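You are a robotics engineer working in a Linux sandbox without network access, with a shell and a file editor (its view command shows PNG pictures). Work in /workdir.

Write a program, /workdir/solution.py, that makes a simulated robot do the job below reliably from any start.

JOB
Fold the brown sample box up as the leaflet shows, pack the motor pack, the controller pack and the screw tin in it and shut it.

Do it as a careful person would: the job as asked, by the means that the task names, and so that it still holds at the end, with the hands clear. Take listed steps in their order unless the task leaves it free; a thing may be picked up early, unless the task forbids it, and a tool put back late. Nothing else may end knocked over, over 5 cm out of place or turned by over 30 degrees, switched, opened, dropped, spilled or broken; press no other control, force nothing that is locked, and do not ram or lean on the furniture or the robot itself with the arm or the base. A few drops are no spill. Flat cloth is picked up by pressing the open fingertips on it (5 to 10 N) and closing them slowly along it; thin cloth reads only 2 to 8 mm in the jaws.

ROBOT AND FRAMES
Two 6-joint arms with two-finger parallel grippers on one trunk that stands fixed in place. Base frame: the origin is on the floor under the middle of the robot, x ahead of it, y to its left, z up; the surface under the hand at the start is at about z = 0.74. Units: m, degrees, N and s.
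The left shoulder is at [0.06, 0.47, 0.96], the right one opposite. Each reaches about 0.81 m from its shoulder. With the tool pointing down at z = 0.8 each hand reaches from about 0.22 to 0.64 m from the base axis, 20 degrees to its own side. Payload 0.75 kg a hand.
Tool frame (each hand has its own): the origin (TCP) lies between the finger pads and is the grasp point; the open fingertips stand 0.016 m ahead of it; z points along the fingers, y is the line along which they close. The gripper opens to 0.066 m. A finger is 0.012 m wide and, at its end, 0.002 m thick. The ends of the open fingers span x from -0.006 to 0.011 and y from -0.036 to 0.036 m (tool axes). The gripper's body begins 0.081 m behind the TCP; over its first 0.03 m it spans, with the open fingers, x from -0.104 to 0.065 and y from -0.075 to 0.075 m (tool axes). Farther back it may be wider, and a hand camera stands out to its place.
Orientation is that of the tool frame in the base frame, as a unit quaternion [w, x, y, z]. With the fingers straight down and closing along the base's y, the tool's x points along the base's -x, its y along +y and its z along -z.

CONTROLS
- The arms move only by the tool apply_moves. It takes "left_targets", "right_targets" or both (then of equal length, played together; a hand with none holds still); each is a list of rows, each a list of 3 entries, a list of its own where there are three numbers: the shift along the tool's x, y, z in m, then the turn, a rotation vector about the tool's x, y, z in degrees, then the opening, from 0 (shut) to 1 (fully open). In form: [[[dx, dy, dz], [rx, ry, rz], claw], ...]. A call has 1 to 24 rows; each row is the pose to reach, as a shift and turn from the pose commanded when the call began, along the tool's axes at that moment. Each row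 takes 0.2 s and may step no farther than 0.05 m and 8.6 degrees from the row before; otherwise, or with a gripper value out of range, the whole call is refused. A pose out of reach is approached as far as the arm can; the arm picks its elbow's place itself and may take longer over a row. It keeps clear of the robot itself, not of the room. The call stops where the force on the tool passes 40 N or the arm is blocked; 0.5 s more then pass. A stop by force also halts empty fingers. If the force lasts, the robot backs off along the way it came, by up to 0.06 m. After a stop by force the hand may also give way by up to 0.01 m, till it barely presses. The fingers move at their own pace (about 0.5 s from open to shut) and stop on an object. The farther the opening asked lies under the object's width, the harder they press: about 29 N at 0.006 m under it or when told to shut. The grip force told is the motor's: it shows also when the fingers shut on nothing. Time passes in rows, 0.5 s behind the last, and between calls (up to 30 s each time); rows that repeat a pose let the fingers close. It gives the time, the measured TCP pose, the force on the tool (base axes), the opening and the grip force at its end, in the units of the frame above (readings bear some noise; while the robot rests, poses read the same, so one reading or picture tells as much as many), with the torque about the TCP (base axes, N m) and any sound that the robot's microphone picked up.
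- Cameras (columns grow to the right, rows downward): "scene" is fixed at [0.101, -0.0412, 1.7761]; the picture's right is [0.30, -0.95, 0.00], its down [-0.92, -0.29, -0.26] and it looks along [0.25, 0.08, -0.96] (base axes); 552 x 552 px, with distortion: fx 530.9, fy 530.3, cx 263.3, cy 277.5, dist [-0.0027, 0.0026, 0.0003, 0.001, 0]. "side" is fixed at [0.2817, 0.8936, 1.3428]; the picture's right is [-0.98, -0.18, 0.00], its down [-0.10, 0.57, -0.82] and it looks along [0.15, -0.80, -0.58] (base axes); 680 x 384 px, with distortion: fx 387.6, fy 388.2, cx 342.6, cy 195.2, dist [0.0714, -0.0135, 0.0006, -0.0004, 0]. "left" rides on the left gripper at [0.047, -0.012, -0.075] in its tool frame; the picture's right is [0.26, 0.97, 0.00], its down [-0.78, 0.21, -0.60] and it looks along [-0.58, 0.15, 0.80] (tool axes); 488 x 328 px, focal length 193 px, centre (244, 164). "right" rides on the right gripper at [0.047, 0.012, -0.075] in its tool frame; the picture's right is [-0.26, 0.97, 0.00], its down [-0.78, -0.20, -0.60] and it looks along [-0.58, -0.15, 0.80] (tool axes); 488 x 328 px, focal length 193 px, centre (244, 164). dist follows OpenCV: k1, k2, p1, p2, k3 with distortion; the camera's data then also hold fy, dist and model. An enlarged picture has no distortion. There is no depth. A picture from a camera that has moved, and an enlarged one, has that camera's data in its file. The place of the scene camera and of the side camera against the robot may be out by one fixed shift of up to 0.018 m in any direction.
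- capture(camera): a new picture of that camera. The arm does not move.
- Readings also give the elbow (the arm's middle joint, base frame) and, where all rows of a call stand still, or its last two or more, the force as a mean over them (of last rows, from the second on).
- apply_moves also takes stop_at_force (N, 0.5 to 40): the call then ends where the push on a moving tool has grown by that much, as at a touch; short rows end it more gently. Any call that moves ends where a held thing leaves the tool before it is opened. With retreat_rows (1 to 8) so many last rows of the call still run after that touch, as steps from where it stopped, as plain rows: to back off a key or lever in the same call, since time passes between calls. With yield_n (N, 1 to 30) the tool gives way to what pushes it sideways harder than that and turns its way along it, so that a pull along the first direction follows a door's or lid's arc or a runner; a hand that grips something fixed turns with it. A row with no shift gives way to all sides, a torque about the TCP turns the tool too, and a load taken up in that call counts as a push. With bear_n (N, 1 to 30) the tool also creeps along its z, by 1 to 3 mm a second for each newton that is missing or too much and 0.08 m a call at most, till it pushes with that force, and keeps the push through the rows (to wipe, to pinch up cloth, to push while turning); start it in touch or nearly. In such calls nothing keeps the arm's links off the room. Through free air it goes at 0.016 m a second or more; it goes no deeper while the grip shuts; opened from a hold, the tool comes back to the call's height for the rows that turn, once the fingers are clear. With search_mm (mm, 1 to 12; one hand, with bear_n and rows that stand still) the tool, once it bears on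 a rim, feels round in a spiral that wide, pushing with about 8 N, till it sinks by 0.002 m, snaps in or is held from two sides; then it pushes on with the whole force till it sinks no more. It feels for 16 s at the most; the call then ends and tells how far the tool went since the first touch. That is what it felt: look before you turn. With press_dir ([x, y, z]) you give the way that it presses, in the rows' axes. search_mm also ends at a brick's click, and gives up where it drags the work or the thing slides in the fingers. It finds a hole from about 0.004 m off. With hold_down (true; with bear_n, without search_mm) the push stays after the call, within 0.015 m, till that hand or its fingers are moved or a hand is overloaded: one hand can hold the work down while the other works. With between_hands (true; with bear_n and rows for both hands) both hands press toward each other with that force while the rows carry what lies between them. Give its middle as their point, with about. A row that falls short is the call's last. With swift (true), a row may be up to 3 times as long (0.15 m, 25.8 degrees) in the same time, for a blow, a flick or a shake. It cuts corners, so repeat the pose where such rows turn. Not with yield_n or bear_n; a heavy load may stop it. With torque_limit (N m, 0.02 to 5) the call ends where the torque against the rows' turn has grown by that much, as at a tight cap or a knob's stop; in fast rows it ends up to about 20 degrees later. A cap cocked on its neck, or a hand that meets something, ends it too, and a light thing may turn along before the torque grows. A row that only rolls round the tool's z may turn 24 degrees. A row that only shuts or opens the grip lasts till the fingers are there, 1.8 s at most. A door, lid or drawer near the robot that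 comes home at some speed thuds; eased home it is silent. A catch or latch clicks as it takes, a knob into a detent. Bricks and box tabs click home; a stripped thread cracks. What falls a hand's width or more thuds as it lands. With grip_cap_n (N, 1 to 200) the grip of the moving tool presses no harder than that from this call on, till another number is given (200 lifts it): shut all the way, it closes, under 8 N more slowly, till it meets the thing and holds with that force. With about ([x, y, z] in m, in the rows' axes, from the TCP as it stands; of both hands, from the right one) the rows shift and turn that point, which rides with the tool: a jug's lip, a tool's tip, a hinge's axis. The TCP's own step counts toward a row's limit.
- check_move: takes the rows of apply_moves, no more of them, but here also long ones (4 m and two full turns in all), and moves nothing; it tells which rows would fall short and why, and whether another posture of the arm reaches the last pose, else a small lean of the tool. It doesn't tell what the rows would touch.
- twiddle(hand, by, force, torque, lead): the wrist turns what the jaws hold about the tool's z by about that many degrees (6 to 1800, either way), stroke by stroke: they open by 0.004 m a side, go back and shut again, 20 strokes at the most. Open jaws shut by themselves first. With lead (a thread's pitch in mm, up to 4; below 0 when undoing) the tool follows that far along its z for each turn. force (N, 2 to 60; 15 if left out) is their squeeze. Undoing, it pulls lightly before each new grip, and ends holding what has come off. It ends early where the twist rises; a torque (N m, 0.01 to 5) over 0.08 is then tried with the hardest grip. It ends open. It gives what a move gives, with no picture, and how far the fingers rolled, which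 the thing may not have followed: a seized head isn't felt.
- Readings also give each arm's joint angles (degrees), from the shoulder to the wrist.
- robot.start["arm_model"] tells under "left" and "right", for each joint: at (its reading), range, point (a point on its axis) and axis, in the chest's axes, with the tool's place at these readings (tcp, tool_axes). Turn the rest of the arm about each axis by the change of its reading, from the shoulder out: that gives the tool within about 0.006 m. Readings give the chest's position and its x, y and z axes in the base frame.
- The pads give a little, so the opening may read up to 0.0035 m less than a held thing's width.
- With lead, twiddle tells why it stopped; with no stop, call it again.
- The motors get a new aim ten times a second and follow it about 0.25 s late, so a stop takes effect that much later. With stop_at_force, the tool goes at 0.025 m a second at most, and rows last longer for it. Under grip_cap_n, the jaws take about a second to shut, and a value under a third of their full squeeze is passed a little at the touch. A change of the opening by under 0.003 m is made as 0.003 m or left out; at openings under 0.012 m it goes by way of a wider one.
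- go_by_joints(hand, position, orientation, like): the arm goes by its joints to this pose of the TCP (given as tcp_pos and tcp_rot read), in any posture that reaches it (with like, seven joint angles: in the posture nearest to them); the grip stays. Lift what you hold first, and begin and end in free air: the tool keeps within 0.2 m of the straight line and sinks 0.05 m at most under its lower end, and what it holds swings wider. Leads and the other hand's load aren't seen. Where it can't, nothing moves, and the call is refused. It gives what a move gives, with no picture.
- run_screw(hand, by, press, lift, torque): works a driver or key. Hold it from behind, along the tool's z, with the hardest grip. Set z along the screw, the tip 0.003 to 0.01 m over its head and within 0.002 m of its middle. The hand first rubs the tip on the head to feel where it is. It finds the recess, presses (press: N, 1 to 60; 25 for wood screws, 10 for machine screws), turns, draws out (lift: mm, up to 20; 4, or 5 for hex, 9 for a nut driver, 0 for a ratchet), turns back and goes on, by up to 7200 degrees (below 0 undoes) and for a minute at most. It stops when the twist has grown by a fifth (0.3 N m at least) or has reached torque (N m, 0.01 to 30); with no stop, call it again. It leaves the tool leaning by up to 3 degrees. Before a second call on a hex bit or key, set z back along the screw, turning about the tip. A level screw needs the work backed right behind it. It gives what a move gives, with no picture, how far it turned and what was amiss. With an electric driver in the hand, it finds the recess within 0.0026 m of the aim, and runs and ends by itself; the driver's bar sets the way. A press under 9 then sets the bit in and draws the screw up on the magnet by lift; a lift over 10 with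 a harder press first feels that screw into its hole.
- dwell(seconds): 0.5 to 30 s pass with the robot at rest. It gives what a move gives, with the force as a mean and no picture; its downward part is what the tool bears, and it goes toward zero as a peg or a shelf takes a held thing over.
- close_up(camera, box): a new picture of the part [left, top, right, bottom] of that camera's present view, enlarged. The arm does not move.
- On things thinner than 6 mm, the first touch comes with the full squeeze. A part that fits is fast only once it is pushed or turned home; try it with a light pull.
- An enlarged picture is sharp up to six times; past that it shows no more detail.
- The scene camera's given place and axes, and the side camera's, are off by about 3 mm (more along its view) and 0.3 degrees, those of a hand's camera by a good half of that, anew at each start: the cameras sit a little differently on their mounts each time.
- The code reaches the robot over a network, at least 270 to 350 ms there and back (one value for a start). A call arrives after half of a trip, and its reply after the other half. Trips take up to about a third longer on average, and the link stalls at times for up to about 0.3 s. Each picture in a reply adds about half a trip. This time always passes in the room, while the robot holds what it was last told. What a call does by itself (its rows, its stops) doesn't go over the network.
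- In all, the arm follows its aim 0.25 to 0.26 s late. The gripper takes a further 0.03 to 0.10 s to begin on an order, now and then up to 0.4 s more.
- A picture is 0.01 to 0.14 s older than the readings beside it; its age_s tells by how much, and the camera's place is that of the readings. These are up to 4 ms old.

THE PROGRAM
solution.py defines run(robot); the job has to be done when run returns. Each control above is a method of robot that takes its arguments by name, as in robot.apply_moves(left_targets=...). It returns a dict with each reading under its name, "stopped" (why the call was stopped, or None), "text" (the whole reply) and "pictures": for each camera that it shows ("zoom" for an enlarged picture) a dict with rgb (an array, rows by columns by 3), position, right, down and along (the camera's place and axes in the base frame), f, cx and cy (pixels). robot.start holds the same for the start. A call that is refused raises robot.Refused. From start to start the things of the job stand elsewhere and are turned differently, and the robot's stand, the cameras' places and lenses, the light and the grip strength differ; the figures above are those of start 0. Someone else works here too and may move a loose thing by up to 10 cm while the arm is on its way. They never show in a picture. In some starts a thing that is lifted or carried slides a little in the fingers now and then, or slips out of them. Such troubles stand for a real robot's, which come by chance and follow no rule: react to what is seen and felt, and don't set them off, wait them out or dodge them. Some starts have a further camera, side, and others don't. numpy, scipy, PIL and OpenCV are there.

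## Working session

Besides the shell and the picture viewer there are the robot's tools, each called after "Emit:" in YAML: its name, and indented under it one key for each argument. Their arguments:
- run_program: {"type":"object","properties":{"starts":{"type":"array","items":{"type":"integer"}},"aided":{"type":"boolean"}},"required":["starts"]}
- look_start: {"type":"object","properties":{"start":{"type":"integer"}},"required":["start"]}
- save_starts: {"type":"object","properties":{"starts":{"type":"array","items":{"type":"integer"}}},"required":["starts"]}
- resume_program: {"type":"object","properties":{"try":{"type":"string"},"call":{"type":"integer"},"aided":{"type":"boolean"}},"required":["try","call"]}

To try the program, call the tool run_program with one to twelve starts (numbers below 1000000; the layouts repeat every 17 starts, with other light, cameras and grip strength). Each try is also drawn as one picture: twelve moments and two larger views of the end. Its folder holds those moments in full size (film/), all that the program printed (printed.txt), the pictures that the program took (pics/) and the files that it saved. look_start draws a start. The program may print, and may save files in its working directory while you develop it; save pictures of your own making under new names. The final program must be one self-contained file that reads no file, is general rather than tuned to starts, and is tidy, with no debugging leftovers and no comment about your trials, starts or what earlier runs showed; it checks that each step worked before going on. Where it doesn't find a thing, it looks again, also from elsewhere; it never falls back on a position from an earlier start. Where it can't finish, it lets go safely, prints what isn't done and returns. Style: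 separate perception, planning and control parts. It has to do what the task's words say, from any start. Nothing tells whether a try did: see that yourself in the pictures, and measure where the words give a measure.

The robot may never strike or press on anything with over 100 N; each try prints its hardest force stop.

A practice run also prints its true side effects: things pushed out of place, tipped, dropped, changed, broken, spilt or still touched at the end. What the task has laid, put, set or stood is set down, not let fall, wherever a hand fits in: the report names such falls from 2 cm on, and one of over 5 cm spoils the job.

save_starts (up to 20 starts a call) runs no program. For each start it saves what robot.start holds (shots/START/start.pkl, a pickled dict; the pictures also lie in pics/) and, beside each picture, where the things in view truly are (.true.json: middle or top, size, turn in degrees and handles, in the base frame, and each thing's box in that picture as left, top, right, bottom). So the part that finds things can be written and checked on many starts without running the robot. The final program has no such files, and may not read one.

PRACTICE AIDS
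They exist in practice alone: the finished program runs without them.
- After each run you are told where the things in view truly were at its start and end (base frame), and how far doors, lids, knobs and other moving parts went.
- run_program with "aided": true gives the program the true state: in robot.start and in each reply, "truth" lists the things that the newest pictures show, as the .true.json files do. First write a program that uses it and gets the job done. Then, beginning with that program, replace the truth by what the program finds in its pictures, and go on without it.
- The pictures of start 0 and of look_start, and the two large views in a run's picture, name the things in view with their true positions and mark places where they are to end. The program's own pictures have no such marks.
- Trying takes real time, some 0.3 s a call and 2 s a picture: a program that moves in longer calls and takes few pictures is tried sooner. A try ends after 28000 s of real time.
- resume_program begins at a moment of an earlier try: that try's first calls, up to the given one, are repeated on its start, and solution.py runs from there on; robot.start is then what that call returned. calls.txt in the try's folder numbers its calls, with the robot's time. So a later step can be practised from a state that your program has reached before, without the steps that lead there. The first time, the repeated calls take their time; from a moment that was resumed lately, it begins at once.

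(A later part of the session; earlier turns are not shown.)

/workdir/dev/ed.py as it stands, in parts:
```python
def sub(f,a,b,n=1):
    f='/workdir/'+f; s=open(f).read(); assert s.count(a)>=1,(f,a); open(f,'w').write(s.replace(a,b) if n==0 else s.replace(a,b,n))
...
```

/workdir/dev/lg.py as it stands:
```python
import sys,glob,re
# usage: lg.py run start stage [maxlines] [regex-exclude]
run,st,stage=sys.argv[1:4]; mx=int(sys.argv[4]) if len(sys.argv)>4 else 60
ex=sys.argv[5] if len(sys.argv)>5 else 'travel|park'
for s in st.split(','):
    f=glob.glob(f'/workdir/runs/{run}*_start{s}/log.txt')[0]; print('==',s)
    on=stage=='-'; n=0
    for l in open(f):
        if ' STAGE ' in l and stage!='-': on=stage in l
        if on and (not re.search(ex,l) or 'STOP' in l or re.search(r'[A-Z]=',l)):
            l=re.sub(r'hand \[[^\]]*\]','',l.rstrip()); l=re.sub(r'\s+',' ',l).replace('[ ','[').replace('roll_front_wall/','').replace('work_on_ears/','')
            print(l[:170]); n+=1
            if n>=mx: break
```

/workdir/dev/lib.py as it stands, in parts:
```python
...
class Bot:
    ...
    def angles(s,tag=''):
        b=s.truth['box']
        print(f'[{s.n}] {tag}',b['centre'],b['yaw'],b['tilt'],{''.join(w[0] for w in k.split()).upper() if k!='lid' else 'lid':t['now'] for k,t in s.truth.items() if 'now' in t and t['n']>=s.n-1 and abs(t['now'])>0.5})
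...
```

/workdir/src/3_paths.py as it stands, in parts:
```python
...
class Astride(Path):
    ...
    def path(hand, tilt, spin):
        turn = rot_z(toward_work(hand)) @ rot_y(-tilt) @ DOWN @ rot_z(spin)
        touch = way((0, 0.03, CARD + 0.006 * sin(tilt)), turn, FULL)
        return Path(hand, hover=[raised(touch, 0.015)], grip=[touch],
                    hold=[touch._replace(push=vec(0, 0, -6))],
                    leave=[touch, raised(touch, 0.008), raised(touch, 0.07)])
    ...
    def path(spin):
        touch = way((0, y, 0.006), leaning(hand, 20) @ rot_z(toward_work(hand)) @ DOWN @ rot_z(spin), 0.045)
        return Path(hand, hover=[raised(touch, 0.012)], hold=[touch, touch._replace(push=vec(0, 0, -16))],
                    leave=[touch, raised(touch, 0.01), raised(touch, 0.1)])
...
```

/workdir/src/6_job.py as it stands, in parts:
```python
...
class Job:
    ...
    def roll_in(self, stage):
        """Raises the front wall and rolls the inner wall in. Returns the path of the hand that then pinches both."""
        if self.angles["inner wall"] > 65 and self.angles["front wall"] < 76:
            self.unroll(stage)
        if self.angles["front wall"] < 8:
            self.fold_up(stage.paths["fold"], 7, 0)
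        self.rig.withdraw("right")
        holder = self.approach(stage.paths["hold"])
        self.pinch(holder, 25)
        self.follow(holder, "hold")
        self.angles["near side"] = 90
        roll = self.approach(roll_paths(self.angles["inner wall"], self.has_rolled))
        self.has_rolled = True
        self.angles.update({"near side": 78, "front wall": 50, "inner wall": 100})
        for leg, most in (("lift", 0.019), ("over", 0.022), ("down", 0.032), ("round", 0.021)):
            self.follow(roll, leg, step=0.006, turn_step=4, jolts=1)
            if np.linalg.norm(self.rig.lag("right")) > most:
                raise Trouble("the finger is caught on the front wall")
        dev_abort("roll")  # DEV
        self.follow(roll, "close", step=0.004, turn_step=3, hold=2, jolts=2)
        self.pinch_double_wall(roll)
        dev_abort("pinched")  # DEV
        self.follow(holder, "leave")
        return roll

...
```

Emit:
run_program:
  starts: [24,3,6,19,8,11]
  aided: true

```text
start 24: the program ran to its end; ended at 688 s after 304 calls; force stops 0; side effects: none; picture: runs/069_start24/film.png
truly, at the start (base frame, m): brown sample box middle [0.392, 0.152, 0.741], turned -21.0 degrees; motor pack middle [0.365, -0.085, 0.751], turned -7.0 degrees; brown sample box inside top [0.393, 0.153, 0.743], turned -21.0 degrees; controller pack middle [0.314, -0.202, 0.75], turned -84.0 degrees; screw tin middle [0.468, -0.184, 0.75], turned 43.0 degrees; brown sample box back wall middle [0.428, 0.246, 0.741], turned to -0.0 degrees (shut 90.0, open 0.0); brown sample box left side middle [0.284, 0.193, 0.741], turned to 0.0 degrees (shut 90.0, open 0.0); brown sample box left back ear middle [0.32, 0.287, 0.741], turned to 0.0 degrees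 (shut 90.0, open 0.0); brown sample box front wall middle [0.356, 0.057, 0.741], turned to -0.0 degrees (shut 90.0, open 0.0); brown sample box left front ear middle [0.247, 0.098, 0.741], turned to -0.0 degrees (shut 90.0, open 0.0); brown sample box right side middle [0.501, 0.11, 0.741], turned to 0.0 degrees (shut 90.0, open 0.0); brown sample box wall top middle [0.346, 0.031, 0.741], turned to -0.0 degrees (shut 90.0, open 0.0); brown sample box right back ear middle [0.536, 0.205, 0.741], turned to 0.0 degrees (shut 90.0, open 0.0); brown sample box lid middle [0.463, 0.336, 0.741], turned to 0.0 degrees (shut 90.0, open 0.0); brown sample box inner wall middle [0.336, 0.006, 0.741], turned to -0.0 degrees (shut 90.0, open 0.0); brown sample box left lid wing middle [0.365, 0.377, 0.741], turned to 0.0 degrees (shut 90.0, open 0.0)
truly, at the end (base frame, m): brown sample box middle [0.394, -0.056, 0.742], turned 1.0 degrees; motor pack middle [0.606, -0.318, 0.751], turned -8.0 degrees; brown sample box inside top [0.394, -0.054, 0.743], turned 1.0 degrees; controller pack middle [0.286, -0.314, 0.75], turned -83.0 degrees; screw tin middle [0.511, -0.3, 0.75], turned 43.0 degrees
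truly, parts that move: brown sample box back wall turns from 90 (shut) to 0 (open) degrees: -0 at the start, -1.1 to 0.1 on the way, -0.1 at the end; brown sample box left side turns from 90 (shut) to 0 (open) degrees: 0 at the start, 0 to 137.4 on the way, 89.5 at the end; brown sample box left back ear turns from 90 (shut) to 0 (open) degrees: 0 at the start, -5.6 to 152.1 on the way, 71 at the end; brown sample box front wall turns from 90 (shut) to 0 (open) degrees: -0 at the start, -0 to 90.6 on the way, 89.4 at the end; brown sample box left front ear turns from 90 (shut) to 0 (open) degrees: -0 at the start, -5.6 to 144.3 on the way, 89.6 at the end; brown sample box right side turns from 90 (shut) to 0 (open) degrees: 0 at the start, 0 to 125.7 on the way, 89.5 at the end; brown sample box wall top turns from 90 (shut) to 0 (open) degrees: -0 at the start, -0 to 97.5 on the way, 91.7 at the end; brown sample box right back ear turns from 90 (shut) to 0 (open) degrees: 0 at the start, -0.8 to 147.2 on the way, 77.5 at the end
front wall, attempt 1: dev abort roll
Stopped: dev stop. Not done: ears tucked, near wing, far wing, flap, packing, lid.
END 5 FW=89 WT=92 IW=88 FS=90 FFE=90 FBE=78 NS=90 NFE=90 NBE=71 clock 688 real 1142 cpu 15

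start 3: the program ran to its end; ended at 808 s after 359 calls; force stops 0; side effects: none; picture: runs/069_start3/film.png
truly, at the start (base frame, m): brown sample box middle [0.449, 0.189, 0.741], turned 6.0 degrees; motor pack middle [0.276, -0.166, 0.751], turned -103.0 degrees; brown sample box inside top [0.449, 0.191, 0.743], turned 6.0 degrees; controller pack middle [0.523, -0.097, 0.75], turned 30.0 degrees; screw tin middle [0.368, -0.153, 0.75], turned -34.0 degrees; brown sample box left side middle [0.333, 0.177, 0.741], turned to 0.0 degrees (shut 90.0, open 0.0); brown sample box left front ear middle [0.344, 0.075, 0.741], turned to -0.0 degrees (shut 90.0, open 0.0); brown sample box front wall middle [0.459, 0.089, 0.741], turned to -0.0 degrees (shut 90.0, open 0.0); brown sample box left back ear middle [0.323, 0.277, 0.741], turned to 0.0 degrees (shut 90.0, open 0.0); brown sample box wall top middle [0.462, 0.061, 0.741], turned to -0.0 degrees (shut 90.0, open 0.0); brown sample box inner wall middle [0.465, 0.034, 0.741], turned to -0.0 degrees (shut 90.0, open 0.0); brown sample box back wall middle [0.438, 0.29, 0.741], turned to -0.0 degrees (shut 90.0, open 0.0); brown sample box left lid wing middle [0.323, 0.378, 0.741], turned to 0.0 degrees (shut 90.0, open 0.0); brown sample box right side middle [0.564, 0.202, 0.741], turned to 0.0 degrees (shut 90.0, open 0.0); brown sample box right front ear middle [0.575, 0.1, 0.741], turned to -0.0 degrees (shut 90.0, open 0.0); brown sample box lid middle [0.428, 0.386, 0.741], turned to 0.0 degrees (shut 90.0, open 0.0)
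truly, at the end (base frame, m): brown sample box middle [0.371, -0.035, 0.742], turned -4.0 degrees; motor pack middle [0.489, -0.31, 0.751], turned -102.0 degrees; brown sample box inside top [0.371, -0.033, 0.743], turned -4.0 degrees; controller pack middle [0.578, -0.249, 0.75], turned 29.0 degrees; screw tin middle [0.277, -0.265, 0.75], turned -29.0 degrees
truly, parts that move: brown sample box left side turns from 90 (shut) to 0 (open) degrees: 0 at the start, 0 to 135.3 on the way, 89.6 at the end; brown sample box left front ear turns from 90 (shut) to 0 (open) degrees: -0 at the start, -1.6 to 145.8 on the way, 89.6 at the end; brown sample box front wall turns from 90 (shut) to 0 (open) degrees: -0 at the start, -0 to 90.5 on the way, 89.4 at the end; brown sample box left back ear turns from 90 (shut) to 0 (open) degrees: 0 at the start, -1.6 to 143.5 on the way, 70.2 at the end; brown sample box wall top turns from 90 (shut) to 0 (open) degrees: -0 at the start, -0 to 97.6 on the way, 86.4 at the end; brown sample box inner wall turns from 90 (shut) to 0 (open) degrees: -0 at the start, -0 to 112.7 on the way, 92.8 at the end; brown sample box back wall turns from 90 (shut) to 0 (open) degrees: -0 at the start, -1 to -0 on the way, -0 at the end; brown sample box left lid wing turns from 90 (shut) to 0 (open) degrees: 0 at the start, 0 to 1 on the way, 0.9 at the end
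front wall, attempt 1: dev abort roll
front wall, attempt 2: the finger is caught on the front wall
Stopped: dev stop. Not done: ears tucked, near wing, far wing, flap, packing, lid.
END 5 FW=89 WT=86 IW=93 FS=89 FFE=90 FBE=82 NS=90 NFE=90 NBE=70 clock 808 real 1301 cpu 17

start 6: the program ran to its end; ended at 727 s after 327 calls; force stops 0; side effects: none; picture: runs/069_start6/film.png
truly, at the start (base frame, m): brown sample box middle [0.338, 0.165, 0.741], turned -9.0 degrees; motor pack middle [0.486, -0.167, 0.751], turned -137.0 degrees; brown sample box inside top [0.338, 0.167, 0.743], turned -9.0 degrees; controller pack middle [0.268, -0.088, 0.75], turned -41.0 degrees; screw tin middle [0.357, -0.111, 0.75], turned -11.0 degrees; brown sample box back wall middle [0.354, 0.265, 0.741], turned to -0.0 degrees (shut 90.0, open 0.0); brown sample box right side middle [0.453, 0.147, 0.741], turned to 0.0 degrees (shut 90.0, open 0.0); brown sample box inner wall middle [0.314, 0.011, 0.741], turned to 0.0 degrees (shut 90.0, open 0.0); brown sample box right back ear middle [0.468, 0.247, 0.741], turned to 0.0 degrees (shut 90.0, open 0.0); brown sample box wall top middle [0.318, 0.038, 0.741], turned to -0.0 degrees (shut 90.0, open 0.0); brown sample box front wall middle [0.323, 0.065, 0.741], turned to -0.0 degrees (shut 90.0, open 0.0); brown sample box left side middle [0.223, 0.183, 0.741], turned to 0.0 degrees (shut 90.0, open 0.0); brown sample box right front ear middle [0.437, 0.046, 0.741], turned to -0.0 degrees (shut 90.0, open 0.0); brown sample box left back ear middle [0.239, 0.283, 0.741], turned to 0.0 degrees (shut 90.0, open 0.0); brown sample box lid middle [0.368, 0.36, 0.741], turned to 0.0 degrees (shut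 90.0, open 0.0); brown sample box right lid wing middle [0.473, 0.347, 0.741], turned to 0.0 degrees (shut 90.0, open 0.0)
truly, at the end (base frame, m): brown sample box middle [0.397, -0.066, 0.742], turned -4.0 degrees; motor pack middle [0.554, -0.299, 0.751], turned -137.0 degrees; brown sample box inside top [0.397, -0.064, 0.743], turned -4.0 degrees; controller pack middle [0.583, -0.192, 0.75], turned -40.0 degrees; screw tin middle [0.308, -0.303, 0.75], turned -10.0 degrees
truly, parts that move: brown sample box back wall turns from 90 (shut) to 0 (open) degrees: -0 at the start, -0.5 to 0.1 on the way, -0 at the end; brown sample box right side turns from 90 (shut) to 0 (open) degrees: 0 at the start, 0 to 140.2 on the way, 89.3 at the end; brown sample box inner wall turns from 90 (shut) to 0 (open) degrees: 0 at the start, 0 to 115 on the way, 88.8 at the end; brown sample box right back ear turns from 90 (shut) to 0 (open) degrees: 0 at the start, -11.5 to 142.9 on the way, 74.2 at the end; brown sample box wall top turns from 90 (shut) to 0 (open) degrees: -0 at the start, -0 to 97.2 on the way, 90.4 at the end; brown sample box front wall turns from 90 (shut) to 0 (open) degrees: -0 at the start, -0.1 to 90.6 on the way, 89.4 at the end; brown sample box left side turns from 90 (shut) to 0 (open) degrees: 0 at the start, 0 to 138.8 on the way, 89.3 at the end; brown sample box right front ear turns from 90 (shut) to 0 (open) degrees: -0 at the start, -11.6 to 145.1 on the way, 89.6 at the end
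front wall, attempt 1: dev abort roll
front wall, attempt 2: the finger is caught on the front wall
Stopped: dev stop. Not done: ears tucked, near wing, far wing, flap, packing, lid.
END 5 FW=89 WT=90 IW=89 FS=89 FFE=90 FBE=74 NS=89 NFE=90 NBE=71 nw_=1 clock 727 real 1226 cpu 15

start 19: the program ran to its end; ended at 627 s after 283 calls; force stops 0; side effects: none; picture: runs/069_start19/film.png
truly, at the start (base frame, m): brown sample box middle [0.424, 0.049, 0.741], turned -10.0 degrees; motor pack middle [0.551, -0.141, 0.751], turned -167.0 degrees; brown sample box inside top [0.424, 0.05, 0.743], turned -10.0 degrees; controller pack middle [0.385, -0.208, 0.75], turned -7.0 degrees; screw tin middle [0.229, -0.073, 0.75], turned -1.0 degrees; brown sample box left side middle [0.31, 0.068, 0.741], turned to 0.0 degrees (shut 90.0, open 0.0); brown sample box left back ear middle [0.327, 0.168, 0.741], turned to 0.0 degrees (shut 90.0, open 0.0); brown sample box inner wall middle [0.398, -0.106, 0.741], turned to 0.0 degrees (shut 90.0, open 0.0); brown sample box back wall middle [0.441, 0.149, 0.741], turned to -0.0 degrees (shut 90.0, open 0.0); brown sample box left front ear middle [0.293, -0.033, 0.741], turned to -0.0 degrees (shut 90.0, open 0.0); brown sample box wall top middle [0.402, -0.079, 0.741], turned to -0.0 degrees (shut 90.0, open 0.0); brown sample box front wall middle [0.407, -0.051, 0.741], turned to -0.0 degrees (shut 90.0, open 0.0); brown sample box left lid wing middle [0.354, 0.264, 0.741], turned to 0.0 degrees (shut 90.0, open 0.0); brown sample box lid middle [0.457, 0.243, 0.741], turned to 0.0 degrees (shut 90.0, open 0.0); brown sample box right side middle [0.539, 0.029, 0.741], turned to 0.0 degrees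 (shut 90.0, open 0.0); brown sample box right back ear middle [0.555, 0.129, 0.741], turned to 0.0 degrees (shut 90.0, open 0.0)
truly, at the end (base frame, m): brown sample box middle [0.388, -0.063, 0.742], turned 0.0 degrees; motor pack middle [0.551, -0.141, 0.751], turned -167.0 degrees; brown sample box inside top [0.388, -0.061, 0.743], turned 0.0 degrees; controller pack middle [0.533, -0.318, 0.75], turned -7.0 degrees; screw tin middle [0.229, -0.073, 0.75], turned -1.0 degrees
truly, parts that move: brown sample box left side turns from 90 (shut) to 0 (open) degrees: 0 at the start, 0 to 141.3 on the way, 89.9 at the end; brown sample box left back ear turns from 90 (shut) to 0 (open) degrees: 0 at the start, -13.6 to 145.8 on the way, 74.4 at the end; brown sample box inner wall turns from 90 (shut) to 0 (open) degrees: 0 at the start, 0 to 108.9 on the way, 87.3 at the end; brown sample box back wall turns from 90 (shut) to 0 (open) degrees: -0 at the start, -0.6 to 0.5 on the way, -0 at the end; brown sample box left front ear turns from 90 (shut) to 0 (open) degrees: -0 at the start, -13.6 to 145.9 on the way, 89.6 at the end; brown sample box wall top turns from 90 (shut) to 0 (open) degrees: -0 at the start, -0 to 97.6 on the way, 91.9 at the end; brown sample box front wall turns from 90 (shut) to 0 (open) degrees: -0 at the start, -0 to 90.6 on the way, 89.4 at the end; brown sample box left lid wing turns from 90 (shut) to 0 (open) degrees: 0 at the start, 0 to 0.3 on the way, 0.3 at the end
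front wall, attempt 1: dev abort pinched
Stopped: dev stop. Not done: ears tucked, near wing, far wing, flap, packing, lid.
END 5 FW=89 WT=92 IW=87 FS=90 FFE=90 FBE=77 NS=90 NFE=90 NBE=74 clock 627 real 1049 cpu 15

start 8: the program ran to its end; ended at 803 s after 344 calls; force stops 0; side effects: none; picture: runs/069_start8/film.png
truly, at the start (base frame, m): brown sample box middle [0.352, 0.165, 0.741], turned 9.0 degrees; motor pack middle [0.347, -0.057, 0.751], turned -176.0 degrees; brown sample box inside top [0.352, 0.167, 0.743], turned 9.0 degrees; controller pack middle [0.206, -0.045, 0.75], turned -88.0 degrees; screw tin middle [0.555, -0.002, 0.75], turned -38.0 degrees; leaflet middle [0.612, 0.355, 0.873], turned -89.0 degrees; brown sample box inner wall middle [0.378, 0.011, 0.741], turned to -0.0 degrees (shut 90.0, open 0.0); brown sample box wall top middle [0.373, 0.038, 0.741], turned to -0.0 degrees (shut 90.0, open 0.0); brown sample box left front ear middle [0.254, 0.045, 0.741], turned to -0.0 degrees (shut 90.0, open 0.0); brown sample box front wall middle [0.369, 0.065, 0.741], turned to -0.0 degrees (shut 90.0, open 0.0); brown sample box right lid wing middle [0.424, 0.38, 0.741], turned to 0.0 degrees (shut 90.0, open 0.0); brown sample box right back ear middle [0.45, 0.283, 0.741], turned to 0.0 degrees (shut 90.0, open 0.0); brown sample box lid middle [0.32, 0.36, 0.741], turned to 0.0 degrees (shut 90.0, open 0.0); brown sample box back wall middle [0.336, 0.265, 0.741], turned to -0.0 degrees (shut 90.0, open 0.0); brown sample box right front ear middle [0.483, 0.083, 0.741], turned to -0.0 degrees (shut 90.0, open 0.0); brown sample box right side middle [0.467, 0.184, 0.741], turned to 0.0 degrees (shut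 90.0, open 0.0)
truly, at the end (base frame, m): brown sample box middle [0.386, -0.061, 0.742], turned 2.0 degrees; motor pack middle [0.577, -0.269, 0.751], turned -177.0 degrees; brown sample box inside top [0.386, -0.06, 0.743], turned 2.0 degrees; controller pack middle [0.578, -0.178, 0.75], turned -89.0 degrees; screw tin middle [0.485, -0.263, 0.75], turned -84.0 degrees
truly, parts that move: brown sample box inner wall turns from 90 (shut) to 0 (open) degrees: -0 at the start, -0 to 109.1 on the way, 85.7 at the end; brown sample box wall top turns from 90 (shut) to 0 (open) degrees: -0 at the start, -0 to 97.5 on the way, 93.5 at the end; brown sample box left front ear turns from 90 (shut) to 0 (open) degrees: -0 at the start, -18.3 to 147.7 on the way, 89.6 at the end; brown sample box front wall turns from 90 (shut) to 0 (open) degrees: -0 at the start, -0.1 to 90.5 on the way, 89.4 at the end; brown sample box right lid wing turns from 90 (shut) to 0 (open) degrees: 0 at the start, 0 to 0.3 on the way, 0.3 at the end; brown sample box right back ear turns from 90 (shut) to 0 (open) degrees: 0 at the start, -2.6 to 142.1 on the way, 74.8 at the end; brown sample box lid turns from 90 (shut) to 0 (open) degrees: 0 at the start, -0.2 to 0.5 on the way, 0 at the end; brown sample box back wall turns from 90 (shut) to 0 (open) degrees: -0 at the start, -0.6 to 0.2 on the way, -0 at the end
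front wall, attempt 1: dev abort pinched
Stopped: dev stop. Not done: ears tucked, near wing, far wing, flap, packing, lid.
END 5 FW=89 WT=94 IW=86 FS=90 FFE=90 FBE=75 NS=90 NFE=90 NBE=78 clock 803 real 1240 cpu 27

start 11: the program ran to its end; ended at 650 s after 296 calls; force stops 0; side effects: none; picture: runs/069_start11/film.png
truly, at the start (base frame, m): brown sample box middle [0.338, 0.142, 0.741], turned -15.0 degrees; motor pack middle [0.405, -0.126, 0.751], turned 13.0 degrees; brown sample box inside top [0.338, 0.143, 0.743], turned -15.0 degrees; controller pack middle [0.542, 0.067, 0.75], turned -169.0 degrees; screw tin middle [0.23, -0.119, 0.75], turned -78.0 degrees; brown sample box inner wall middle [0.297, -0.01, 0.741], turned to -0.0 degrees (shut 90.0, open 0.0); brown sample box wall top middle [0.304, 0.017, 0.741], turned to -0.0 degrees (shut 90.0, open 0.0); brown sample box left side middle [0.226, 0.172, 0.741], turned to 0.0 degrees (shut 90.0, open 0.0); brown sample box right front ear middle [0.423, 0.012, 0.741], turned to -0.0 degrees (shut 90.0, open 0.0); brown sample box left front ear middle [0.199, 0.073, 0.741], turned to -0.0 degrees (shut 90.0, open 0.0); brown sample box front wall middle [0.311, 0.044, 0.741], turned to -0.0 degrees (shut 90.0, open 0.0); brown sample box left back ear middle [0.253, 0.269, 0.741], turned to 0.0 degrees (shut 90.0, open 0.0); brown sample box back wall middle [0.365, 0.239, 0.741], turned to -0.0 degrees (shut 90.0, open 0.0); brown sample box right side middle [0.45, 0.111, 0.741], turned to 0.0 degrees (shut 90.0, open 0.0); brown sample box right back ear middle [0.476, 0.208, 0.741], turned to 0.0 degrees (shut 90.0, open 0.0); brown sample box left lid wing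 middle [0.289, 0.363, 0.741], turned to 0.0 degrees (shut 90.0, open 0.0)
truly, at the end (base frame, m): brown sample box middle [0.39, -0.057, 0.742], turned 0.0 degrees; motor pack middle [0.519, -0.313, 0.751], turned 14.0 degrees; brown sample box inside top [0.39, -0.056, 0.743], turned 0.0 degrees; controller pack middle [0.29, -0.316, 0.75], turned 147.0 degrees; screw tin middle [0.23, -0.119, 0.75], turned -78.0 degrees
truly, parts that move: brown sample box inner wall turns from 90 (shut) to 0 (open) degrees: -0 at the start, -0 to 110 on the way, 85.8 at the end; brown sample box wall top turns from 90 (shut) to 0 (open) degrees: -0 at the start, -0 to 97.6 on the way, 93.4 at the end; brown sample box left side turns from 90 (shut) to 0 (open) degrees: 0 at the start, 0 to 143.2 on the way, 89.8 at the end; brown sample box right front ear turns from 90 (shut) to 0 (open) degrees: -0 at the start, -10 to 145.7 on the way, 89.6 at the end; brown sample box left front ear turns from 90 (shut) to 0 (open) degrees: -0 at the start, -18 to 146.2 on the way, 89.6 at the end; brown sample box front wall turns from 90 (shut) to 0 (open) degrees: -0 at the start, -0 to 90.5 on the way, 89.4 at the end; brown sample box left back ear turns from 90 (shut) to 0 (open) degrees: 0 at the start, -18 to 142.6 on the way, 74 at the end; brown sample box back wall turns from 90 (shut) to 0 (open) degrees: -0 at the start, -4.6 to 0.1 on the way, -0 at the end
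front wall, attempt 1: dev abort pinched
Stopped: dev stop. Not done: ears tucked, near wing, far wing, flap, packing, lid.
END 5 FW=89 WT=93 IW=86 FS=90 FFE=90 FBE=75 NS=90 NFE=90 NBE=74 clock 650 real 1074 cpu 14
```

```bash
cd /workdir; for s in 3 6; do python3 dev/lg.py 069 $s "front wall" 200 "travel|fold_up|lift/|pinch/|hold l|withdraw|approach" | grep -A14 "attempt 1" | cut -c1-150; done
```

```text
252 front wall, attempt 1: dev abort roll
253 clear_hands/withdraw r lag [1 1 -3] F [0 0 -3] op 38.0/0 FW=50 WT=56 IW=26 FS=75 FFE=77 NFE=86
254 clear_hands/withdraw l lag [-1 1 -1] F [0 -1 -2] op 18.4/0 NS=76 NFE=76 NBE=70
257 LOOK [0.385 -0.032 1.918] vs true [1.8 -5.1] -0.1 tilt 0 233/240 [('front wall', 70, 49.1), ('inner wall', 56, 26.2)]
261 LOOK [0.385 -0.032 1.952] vs true [1.9 -5.2] -0.0 tilt 0 292/320 []
263 pinch/shut l lag [1 -1 -1] F [-3 2 1] op 2.1/21 FW=48 NS=89 NFE=86
268 LOOK [0.387 -0.033 1.994] vs true [2.3 -5.2] -0.0 tilt 0 250/296 []
270 roll_in/lift r lag [4 1 2] F [-1 -3 -4] op 0.0/14 FW=72 WT=53 FS=73 FFE=87 NFE=88
271 roll_in/lift r lag [2 -1 0] F [-5 -3 2] op 16.8/0 FW=52 WT=62 FFE=77 NFE=87
272 roll_in/lift r lag [3 -2 1] F [-4 -3 2] op 59.6/0 FW=47 WT=67
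273 roll_in/over r lag [14 -3 9] F [7 1 3] op 46.2/1 FW=56 IW=30 FFE=86
274 roll_in/down r lag [16 5 24] F [3 2 11] op 36.8/2 FW=49 WT=82 IW=37 FS=89 FFE=96
275 roll_in/round r lag [22 -4 22] F [-5 -8 20] op 37.7/12 WT=77 IW=43 NFE=91
276 roll_in/round r lag [22 -5 22] F [-5 -10 20] op 37.0/19 FW=51 WT=70 IW=51 FFE=105 NFE=98
276 front wall, attempt 2: the finger is caught on the front wall
240 front wall, attempt 1: dev abort roll
241 clear_hands/withdraw r lag [-1 -1 -3] F [1 0 -2] op 38.8/0 FW=50 WT=56 IW=29 FS=77 FFE=77 NFE=87
242 clear_hands/withdraw l lag [0 1 -3] F [0 -1 -1] op 18.4/0 NS=76 NFE=76 NBE=71
245 LOOK [0.399 -0.062 -0.074] vs true [-2.4 -1. ] -0.1 tilt 0 231/244 [('front wall', 60, 48.7), ('inner wall', 72, 28.7)]
249 LOOK [0.399 -0.062 -0.075] vs true [-2.4 -1.1] -0.1 tilt 0 372/392 []
252 unroll/sweep+leave r lag [0 4 2] F [4 4 -1] op 0.0/19 FW=-0 WT=29 IW=17
253 unroll/sweep+leave r lag [-1 0 -1] F [0 0 -4] op 0.0/18 FW=14 WT=18 IW=21
254 unroll/leave l lag [0 -1 -1] F [1 0 -2] op 44.8/0
258 TRUE [('front wall', 14.4, 4), ('wall top', 18.0, 4), ('inner wall', 20.7, 4)] tilt 0
259 LOOK [0.399 -0.062 0.015] vs true [-2.4 -1.2] 0.0 tilt 0 155/175 [('front wall', 18, 14.4), ('inner wall', 34, 20.7)]
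263 LOOK [0.399 -0.062 0.001] vs true [-2.2 -1.2] 0.0 tilt 0 299/323 []
265 pinch/shut l lag [3 0 1] F [-2 2 1] op 2.0/24 NS=89
270 LOOK [0.403 -0.064 -0.092] vs true [-1.9 -1.7] -0.1 tilt 0 322/339 []
272 roll_in/lift r lag [2 0 1] F [0 -3 0] op 0.0/19 FW=66 WT=29 IW=26 FS=74 FFE=81 NFE=88
273 roll_in/lift r lag [-1 -1 0] F [-4 -3 3] op 16.8/0 FW=57 WT=44 IW=32 FFE=76
```

```bash
cd /workdir; for s in 3 6 8; do echo == $s; grep -E "STAND|STOOD|carried|laid|reach |check |ITEMS" runs/069_start$s/log.txt | cut -c1-170 | grep -A12 STAND; done
```

```text
== 3
98 STAND room 41.163
106 ITEMS [('scr', array([ 0.358, -0.231,  0.   ]), array([ 1., -5.])), ('mot', array([  0.49 ,  -0.315, -12.5  ]), array([ 1., -5.])), ('con', array([ 0.579, -0.255, 29.
106 STOOD {'name': 'screw tin', 'centre': [0.357, -0.226, 0.75], 'size': [0.042, 0.042, 0.02], 'yaw': -31.0, 'tilt': 0, 'foot_top_z': [0.74, 0.76], 'n': 106}
110 reach screw tin 0.6788 [ 0.0005 -0.001   0.    ]
114 carried screw tin 0.0409 True 0.0409
117 laid screw tin 0.6052 [-0.0015 -0.0025  0.    ]
151 check screw tin 0.8054
151 check motor pack 0.7641
151 check controller pack 0.7861
282 check screw tin 0.8028
282 check motor pack 0.7655
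282 check controller pack 0.7854
285 reach screw tin 0.6481 [-0.0005 -0.002   0.    ]
== 6
99 STAND room -134.5853
168 check motor pack 0.8373
168 check controller pack 0.8191
== 8
136 STAND room -24.2315
183 reach screw tin 0.944 [ 0.0015 -0.003   0.    ]
187 carried screw tin 0.041 True 0.041
190 laid screw tin 0.9199 [-0.0025  0.003   0.    ]
223 check controller pack 0.848
```

```bash
cd /workdir; python3 - <<'E'
import sys; sys.path.insert(0,'dev')
from ed import *
sub(J,'''        if self.angles["inner wall"] > 65 and self.angles["front wall"] < 76:''','''        if self.has_rolled and self.angles["inner wall"] > 50 and self.angles["front wall"] < 76:''')
E
cat build.py; cat src/0_common.py src/1_arm.py
```

```text
import glob,sys,json
s=''.join(open(f).read() for f in sorted(glob.glob('/workdir/src/[0-9]*.py')))
if sys.argv[1:2]==['final']:
    s=''.join(l for l in s.splitlines(True) if not l.rstrip().endswith('# DEV'))
else:
    s+=open('/workdir/dev/devblock.py').read().replace('DEVCFG = {}','DEVCFG = dict(%s)'%','.join(sys.argv[1:]))
compile(s,'solution.py','exec'); open('/workdir/solution.py','w').write(s); print(len(s.splitlines()),'lines')
"""Folds the flat sample box up, packs the three things into it and shuts it.

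The file has five parts: geometry, perception, planning, control and the job.
Lengths are in metres, angles in degrees and forces in newtons, unless a name
or a comment says otherwise.
"""
import re
from collections import namedtuple
from copy import copy
from itertools import product

import cv2
import numpy as np
from scipy.spatial import cKDTree
from scipy.spatial.transform import Rotation

# =============================================================================
# Geometry
# =============================================================================

MM = 0.001
TABLE = 0.74
UP = np.array([0.0, 0.0, 1.0])
HANDS = ("left", "right")


class Trouble(Exception):
    """A step cannot be done, or did not work."""


def vec(*values):
    return np.array(values, float)


def unit(v):
    return v / np.maximum(np.linalg.norm(v, axis=-1, keepdims=True), 1e-12)


def dot(a, b):
    return (a * b).sum(-1)


def sin(angle):
    return np.sin(np.radians(angle))


def cos(angle):
    return np.cos(np.radians(angle))


def atan(y, x):
    return np.degrees(np.arctan2(y, x))


def wrap(angle, period=360):
    return (angle + period / 2) % period - period / 2


def axis_turn(axis, angle):
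    """Rotation matrices about a coordinate axis; the angle may be an array."""
    i, j = (axis + 1) % 3, (axis + 2) % 3
    turn = np.zeros(np.shape(angle) + (3, 3))
    turn[..., axis, axis] = 1
    turn[..., i, i] = turn[..., j, j] = cos(angle)
    turn[..., j, i] = sin(angle)
    turn[..., i, j] = -sin(angle)
    return turn


def rot_x(angle):
    return axis_turn(0, angle)


def rot_y(angle):
    return axis_turn(1, angle)


def rot_z(angle):
    return axis_turn(2, angle)


def from_rotvec(rotvec):
    return Rotation.from_rotvec(np.radians(rotvec)).as_matrix()


def to_rotvec(matrix):
    return np.degrees(Rotation.from_matrix(matrix).as_rotvec())


def apply(matrices, vectors):
    return (matrices @ np.asarray(vectors)[..., None])[..., 0]


class Place(namedtuple("Place", "x y yaw")):
    """Where a thing lies on the table. Its own frame has z = 0 on the table."""

    @property
    def origin(self):
        return vec(self.x, self.y, TABLE)

    @property
    def turn(self):
        return rot_z(self.yaw)

    def to_base(self, points):
        return np.asarray(points, float) @ self.turn.T + self.origin

    def to_own(self, points):
        return (np.asarray(points, float) - self.origin) @ self.turn

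    def toward(self, other, share):
        return Place(*(vec(*self) + share * (vec(*other) - vec(*self))))

    def distance(self, other, arm=0.15):
        """How far a point `arm` away from the middle is moved, at the most."""
        turned = np.radians(abs(wrap(self.yaw - other.yaw)))
        return np.hypot(self.x - other.x, self.y - other.y) + arm * turned


# The box's frame has its origin under the middle of the base, y toward the lid
# and x toward the side that is far from the robot. Each panel hangs on its
# parent by a crease through `hinge`, from which it extends toward the azimuth
# `out`. Outlines are those of the flat blank; a fold angle of 0 is flat.
CARD = 0.003
Panel = namedtuple("Panel", "parent hinge out outline")


def blank_panels():
    def panel(parent, hinge, out, outline):
        outline = np.array(outline) / 1000
        hull = cv2.convexHull(outline.astype(np.float32), returnPoints=False)[:, 0]
        return Panel(parent, vec(*hinge, 1000 * CARD / 2) / 1000, out, outline[hull])

    def across(*half):
        return list(half) + [(-x, y) for x, y in half]

    panels = {
        "base": panel(None, (0, 0), 0, across((91.5, -76.5), (91.5, 76.5))),
        "front wall": panel("base", (0, -76.5), -90, across((93, -76.5), (93, -126))),
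        "wall top": panel("front wall", (0, -126), -90, across((89, -126), (89, -133))),
        "inner wall": panel("wall top", (0, -133), -90, across((89, -133), (86.3, -179))),
        "back wall": panel("base", (0, 76.5), 90, across((91, 76.5), (91, 125.7))),
        "lid": panel("back wall", (0, 125.7), 90, across((88, 125.7), (88, 268.4))),
        "flap": panel("lid", (0, 268.4), 90, across((82, 268.4), (71, 309))),
    }
    for side, sign, out in (("far", 1, 0), ("near", -1, 180)):
        for name, parent, hinge, way, outline in (
            ("side", "base", (91.5, 0), out,
             [(91.5, -73.5), (140.8, -73.5), (140.8, 73.5), (91.5, 73.5)]),
            ("front ear", side + " side", (116, -73.5), -90,
             [(94.3, -73.5), (94.3, -133), (129, -133), (139, -113.2), (139, -73.5)]),
            ("back ear", side + " side", (116, 73.5), 90,
             [(94.3, 73.5), (139, 73.5), (139, 109.5), (129, 129), (94.3, 129)]),
            ("wing", "lid", (88.5, 197), out,
             [(88, 131.6), (103, 139), (111, 148), (120, 161), (128, 176.5), (128, 246), (88, 262)]),
            ("tab", "inner wall", (50, -179), -90,
             [(33, -179), (35, -182.3), (66, -182.3), (68, -179)]),
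        ):
            panels[f"{side} {name}"] = panel(parent, (sign * hinge[0], hinge[1]), way,
                                             [(sign * x, y) for x, y in outline])
    return panels


PANELS = blank_panels()
SIDES = {"far": 1, "near": -1}


def crease_axis(panel):
    return vec(sin(panel.out), -cos(panel.out), 0)


def panel_frames(place, angles):
    """For each panel, the turn and shift that take flat points to the base frame."""
    frames = {}
    for name, panel in PANELS.items():
        turn, shift = frames[panel.parent] if panel.parent else (place.turn, place.origin)
        if angles.get(name):
            fold = from_rotvec(crease_axis(panel) * angles[name])
            turn, shift = turn @ fold, shift + turn @ (panel.hinge - fold @ panel.hinge)
        frames[name] = turn, shift
    return frames


def box_corners(place, angles):
    """The corners of all panels, in the base frame."""
    return np.vstack([np.c_[PANELS[name].outline, np.full(len(PANELS[name].outline), CARD / 2)]
                      @ turn.T + shift for name, (turn, shift) in panel_frames(place, angles).items()])


# Length (along the thing's own x), width, height, and the turn after which it looks the same.
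Item = namedtuple("Item", "length width height period")
ITEMS = {
    "motor pack": Item(0.052, 0.052, 0.022, 90),
    "controller pack": Item(0.072, 0.038, 0.020, 180),
    "screw tin": Item(0.042, 0.042, 0.020, 15),
}


def item_outline(name):
    item = ITEMS[name]
    if name == "screw tin":
        around = np.arange(0, 360, 22.5)
        return np.c_[cos(around), sin(around)] * item.width / 2
    return np.array([(1, 1), (-1, 1), (-1, -1), (1, -1)]) * vec(item.length, item.width) / 2


def item_radius(name):
    return np.linalg.norm(item_outline(name), axis=1).max()


# Tool frame: fingers straight down, closing along the base's y.
DOWN = np.diag([-1.0, 1.0, -1.0])
FULL = 0.066
TIP = vec(0.002, 0, 0.016)
# The robot's stand overhangs the table's near edge: its front, underside and top.
STAND_FRONT, STAND_UNDER, STAND_TOP = 0.187, 0.795, 0.86


class Linkage:
    """Closed-form kinematics of one arm. Joint angles count alike for both arms."""

    MOVING = [0, 1, 3, 4, 5, 6]
    TOOL = np.array([[0.0, 0, 1], [0, 1, 0], [-1, 0, 0]])
    LEAST_BEND = 6

    def __init__(self, start, hand):
        model = start["arm_model"][hand]
        points = np.array(model["point"]) + start["chest position"]
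        self.signs = vec(-1, 1, 1, -1, 1, -1) if hand == "left" else np.ones(6)
        self.limits = np.array(model["range"])[self.MOVING]
        self.limits[4, 0] = self.LEAST_BEND
        self.shoulder = points[1]
        upper = points[3] - points[1]
        self.upper = np.linalg.norm(upper)
        self.fore = np.linalg.norm(points[5] - points[3])
        self.hand = np.linalg.norm(vec(*model["tcp"]) + start["chest position"] - points[5])
        out = rot_z(self.from_readings(model["at"])[0])[:, 0]
        self.crook = atan(upper @ out, upper[2]) - model["at"][1]

    def from_readings(self, readings):
        return np.array(readings)[self.MOVING] * self.signs

    def to_readings(self, joints):
        return [float(a) for a in np.insert(joints * self.signs, 2, 0)]

    def chain(self, joints):
        """TCP, tool axes, and a point on each joint's axis with that axis."""
        swing, lift, bend, roll, pitch, spin = np.moveaxis(joints, -1, 0)
        plane = rot_z(swing)
        elbow = self.shoulder + self.upper * (plane @ rot_y(lift + self.crook))[..., 2]
        fore = plane @ rot_y(lift + bend - 90)
        wrist = elbow + self.fore * fore[..., 0]
        bent = fore @ rot_x(roll) @ rot_y(pitch)
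        shoulder = np.broadcast_to(self.shoulder, elbow.shape)
        points = np.stack([shoulder, shoulder, elbow, wrist, wrist, wrist], -2)
        axes = np.stack([plane[..., 2], plane[..., 1], plane[..., 1],
                         fore[..., 0], bent[..., 1], bent[..., 0]], -2)
        return wrist + self.hand * bent[..., 0], bent @ rot_x(spin) @ self.TOOL, points, axes

    def pose(self, joints):
        return self.chain(joints)[:2]

    def solve(self, position, turn):
        """Joint angles for tool poses, and how many degrees the tightest joint has to spare."""
        reach = position - self.hand * turn[..., 2] - self.shoulder
        out, up = np.hypot(reach[..., 0], reach[..., 1]), reach[..., 2]
        fold = (out**2 + up**2 - self.upper**2 - self.fore**2) / (2 * self.upper * self.fore)
        elbow = np.degrees(np.arccos(np.clip(fold, -1, 1)))
        swing = atan(reach[..., 1], reach[..., 0])
        lift = atan(out, up) - atan(self.fore * sin(elbow), self.upper + self.fore * cos(elbow))
        wrist = np.swapaxes(rot_z(swing) @ rot_y(lift + elbow - 90), -1, -2) @ turn @ self.TOOL.T
        joints = np.stack([swing, lift - self.crook, elbow + self.crook,
                           atan(wrist[..., 1, 0], -wrist[..., 2, 0]),
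                           np.degrees(np.arccos(np.clip(wrist[..., 0, 0], -1, 1))),
                           atan(wrist[..., 0, 1], wrist[..., 0, 2])], -1)
        spare = np.minimum(joints - self.limits[:, 0], self.limits[:, 1] - joints).min(-1)
        return joints, np.minimum(spare, (1 - fold) * 180 - 4)

    def weight_torques(self, joints):
        """Rough torques (N m) that the arm's own weight puts on its joints."""
        tcp, turn, points, axes = self.chain(joints)
        shoulder, elbow, wrist = points[..., 1, :], points[..., 2, :], points[..., 4, :]
        torques = np.zeros(np.shape(joints))
        for mass, middle, last in ((1.2, (shoulder + elbow) / 2, 1), (1.0, (elbow + wrist) / 2, 2),
                                   (0.4, wrist, 3), (0.9, tcp - 0.12 * turn[..., 2], 5)):
            about = dot(np.cross(middle[..., None, :] - points, -9.8 * mass * UP), axes)
            torques[..., :last + 1] += about[..., :last + 1]
        return torques


class Misalignment:
    """How an arm and its camera truly stand against what the motors read.

    The 18 terms, in units of their usual size, are an offset and a sag under
    weight for each joint, and the shift and turn of the camera on its mount.
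    """

    OFFSET = 2.0
    SAG = np.degrees([0, 0.002, 0.002, 0.006, 0.006, 0])
    MOUNT = vec(0.0015, 0.0015, 0.0015, 0.0035, 0.0035, 0.0035)

    def __init__(self, linkage):
        self.linkage = linkage
        self.terms = np.zeros(18)

    def bend(self, joints):
        sag = self.SAG * self.linkage.weight_torques(joints)
        return self.terms[:6] * self.OFFSET + self.terms[6:12] * sag

    def true_joints(self, motor_joints):
        return motor_joints + self.bend(motor_joints)

    def motor_joints(self, true_joints):
        return true_joints - self.bend(true_joints - self.bend(true_joints))

    def camera_error(self, joints, camera_position):
        """The shift and turn (radians) from the camera's read place to its true one."""
        read_tcp, read_turn = self.linkage.pose(joints)
        tcp, turn = self.linkage.pose(self.true_joints(joints))
        mount = self.terms[12:] * self.MOUNT
        error = turn @ Rotation.from_rotvec(mount[3:]).as_matrix() @ read_turn.T
        position = tcp + turn @ ((camera_position - read_tcp) @ read_turn + mount[:3])
        return np.r_[position - camera_position, Rotation.from_matrix(error).as_rotvec()]

    def camera_jacobian(self, joints, camera_position):
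        _, turn, points, axes = self.linkage.chain(self.true_joints(joints))
        by_joint = np.radians(np.vstack([np.cross(axes, camera_position - points).T, axes.T]))
        return np.hstack([by_joint * self.OFFSET,
                          by_joint * self.SAG * self.linkage.weight_torques(joints),
                          np.kron(np.eye(2), turn) * self.MOUNT])
```

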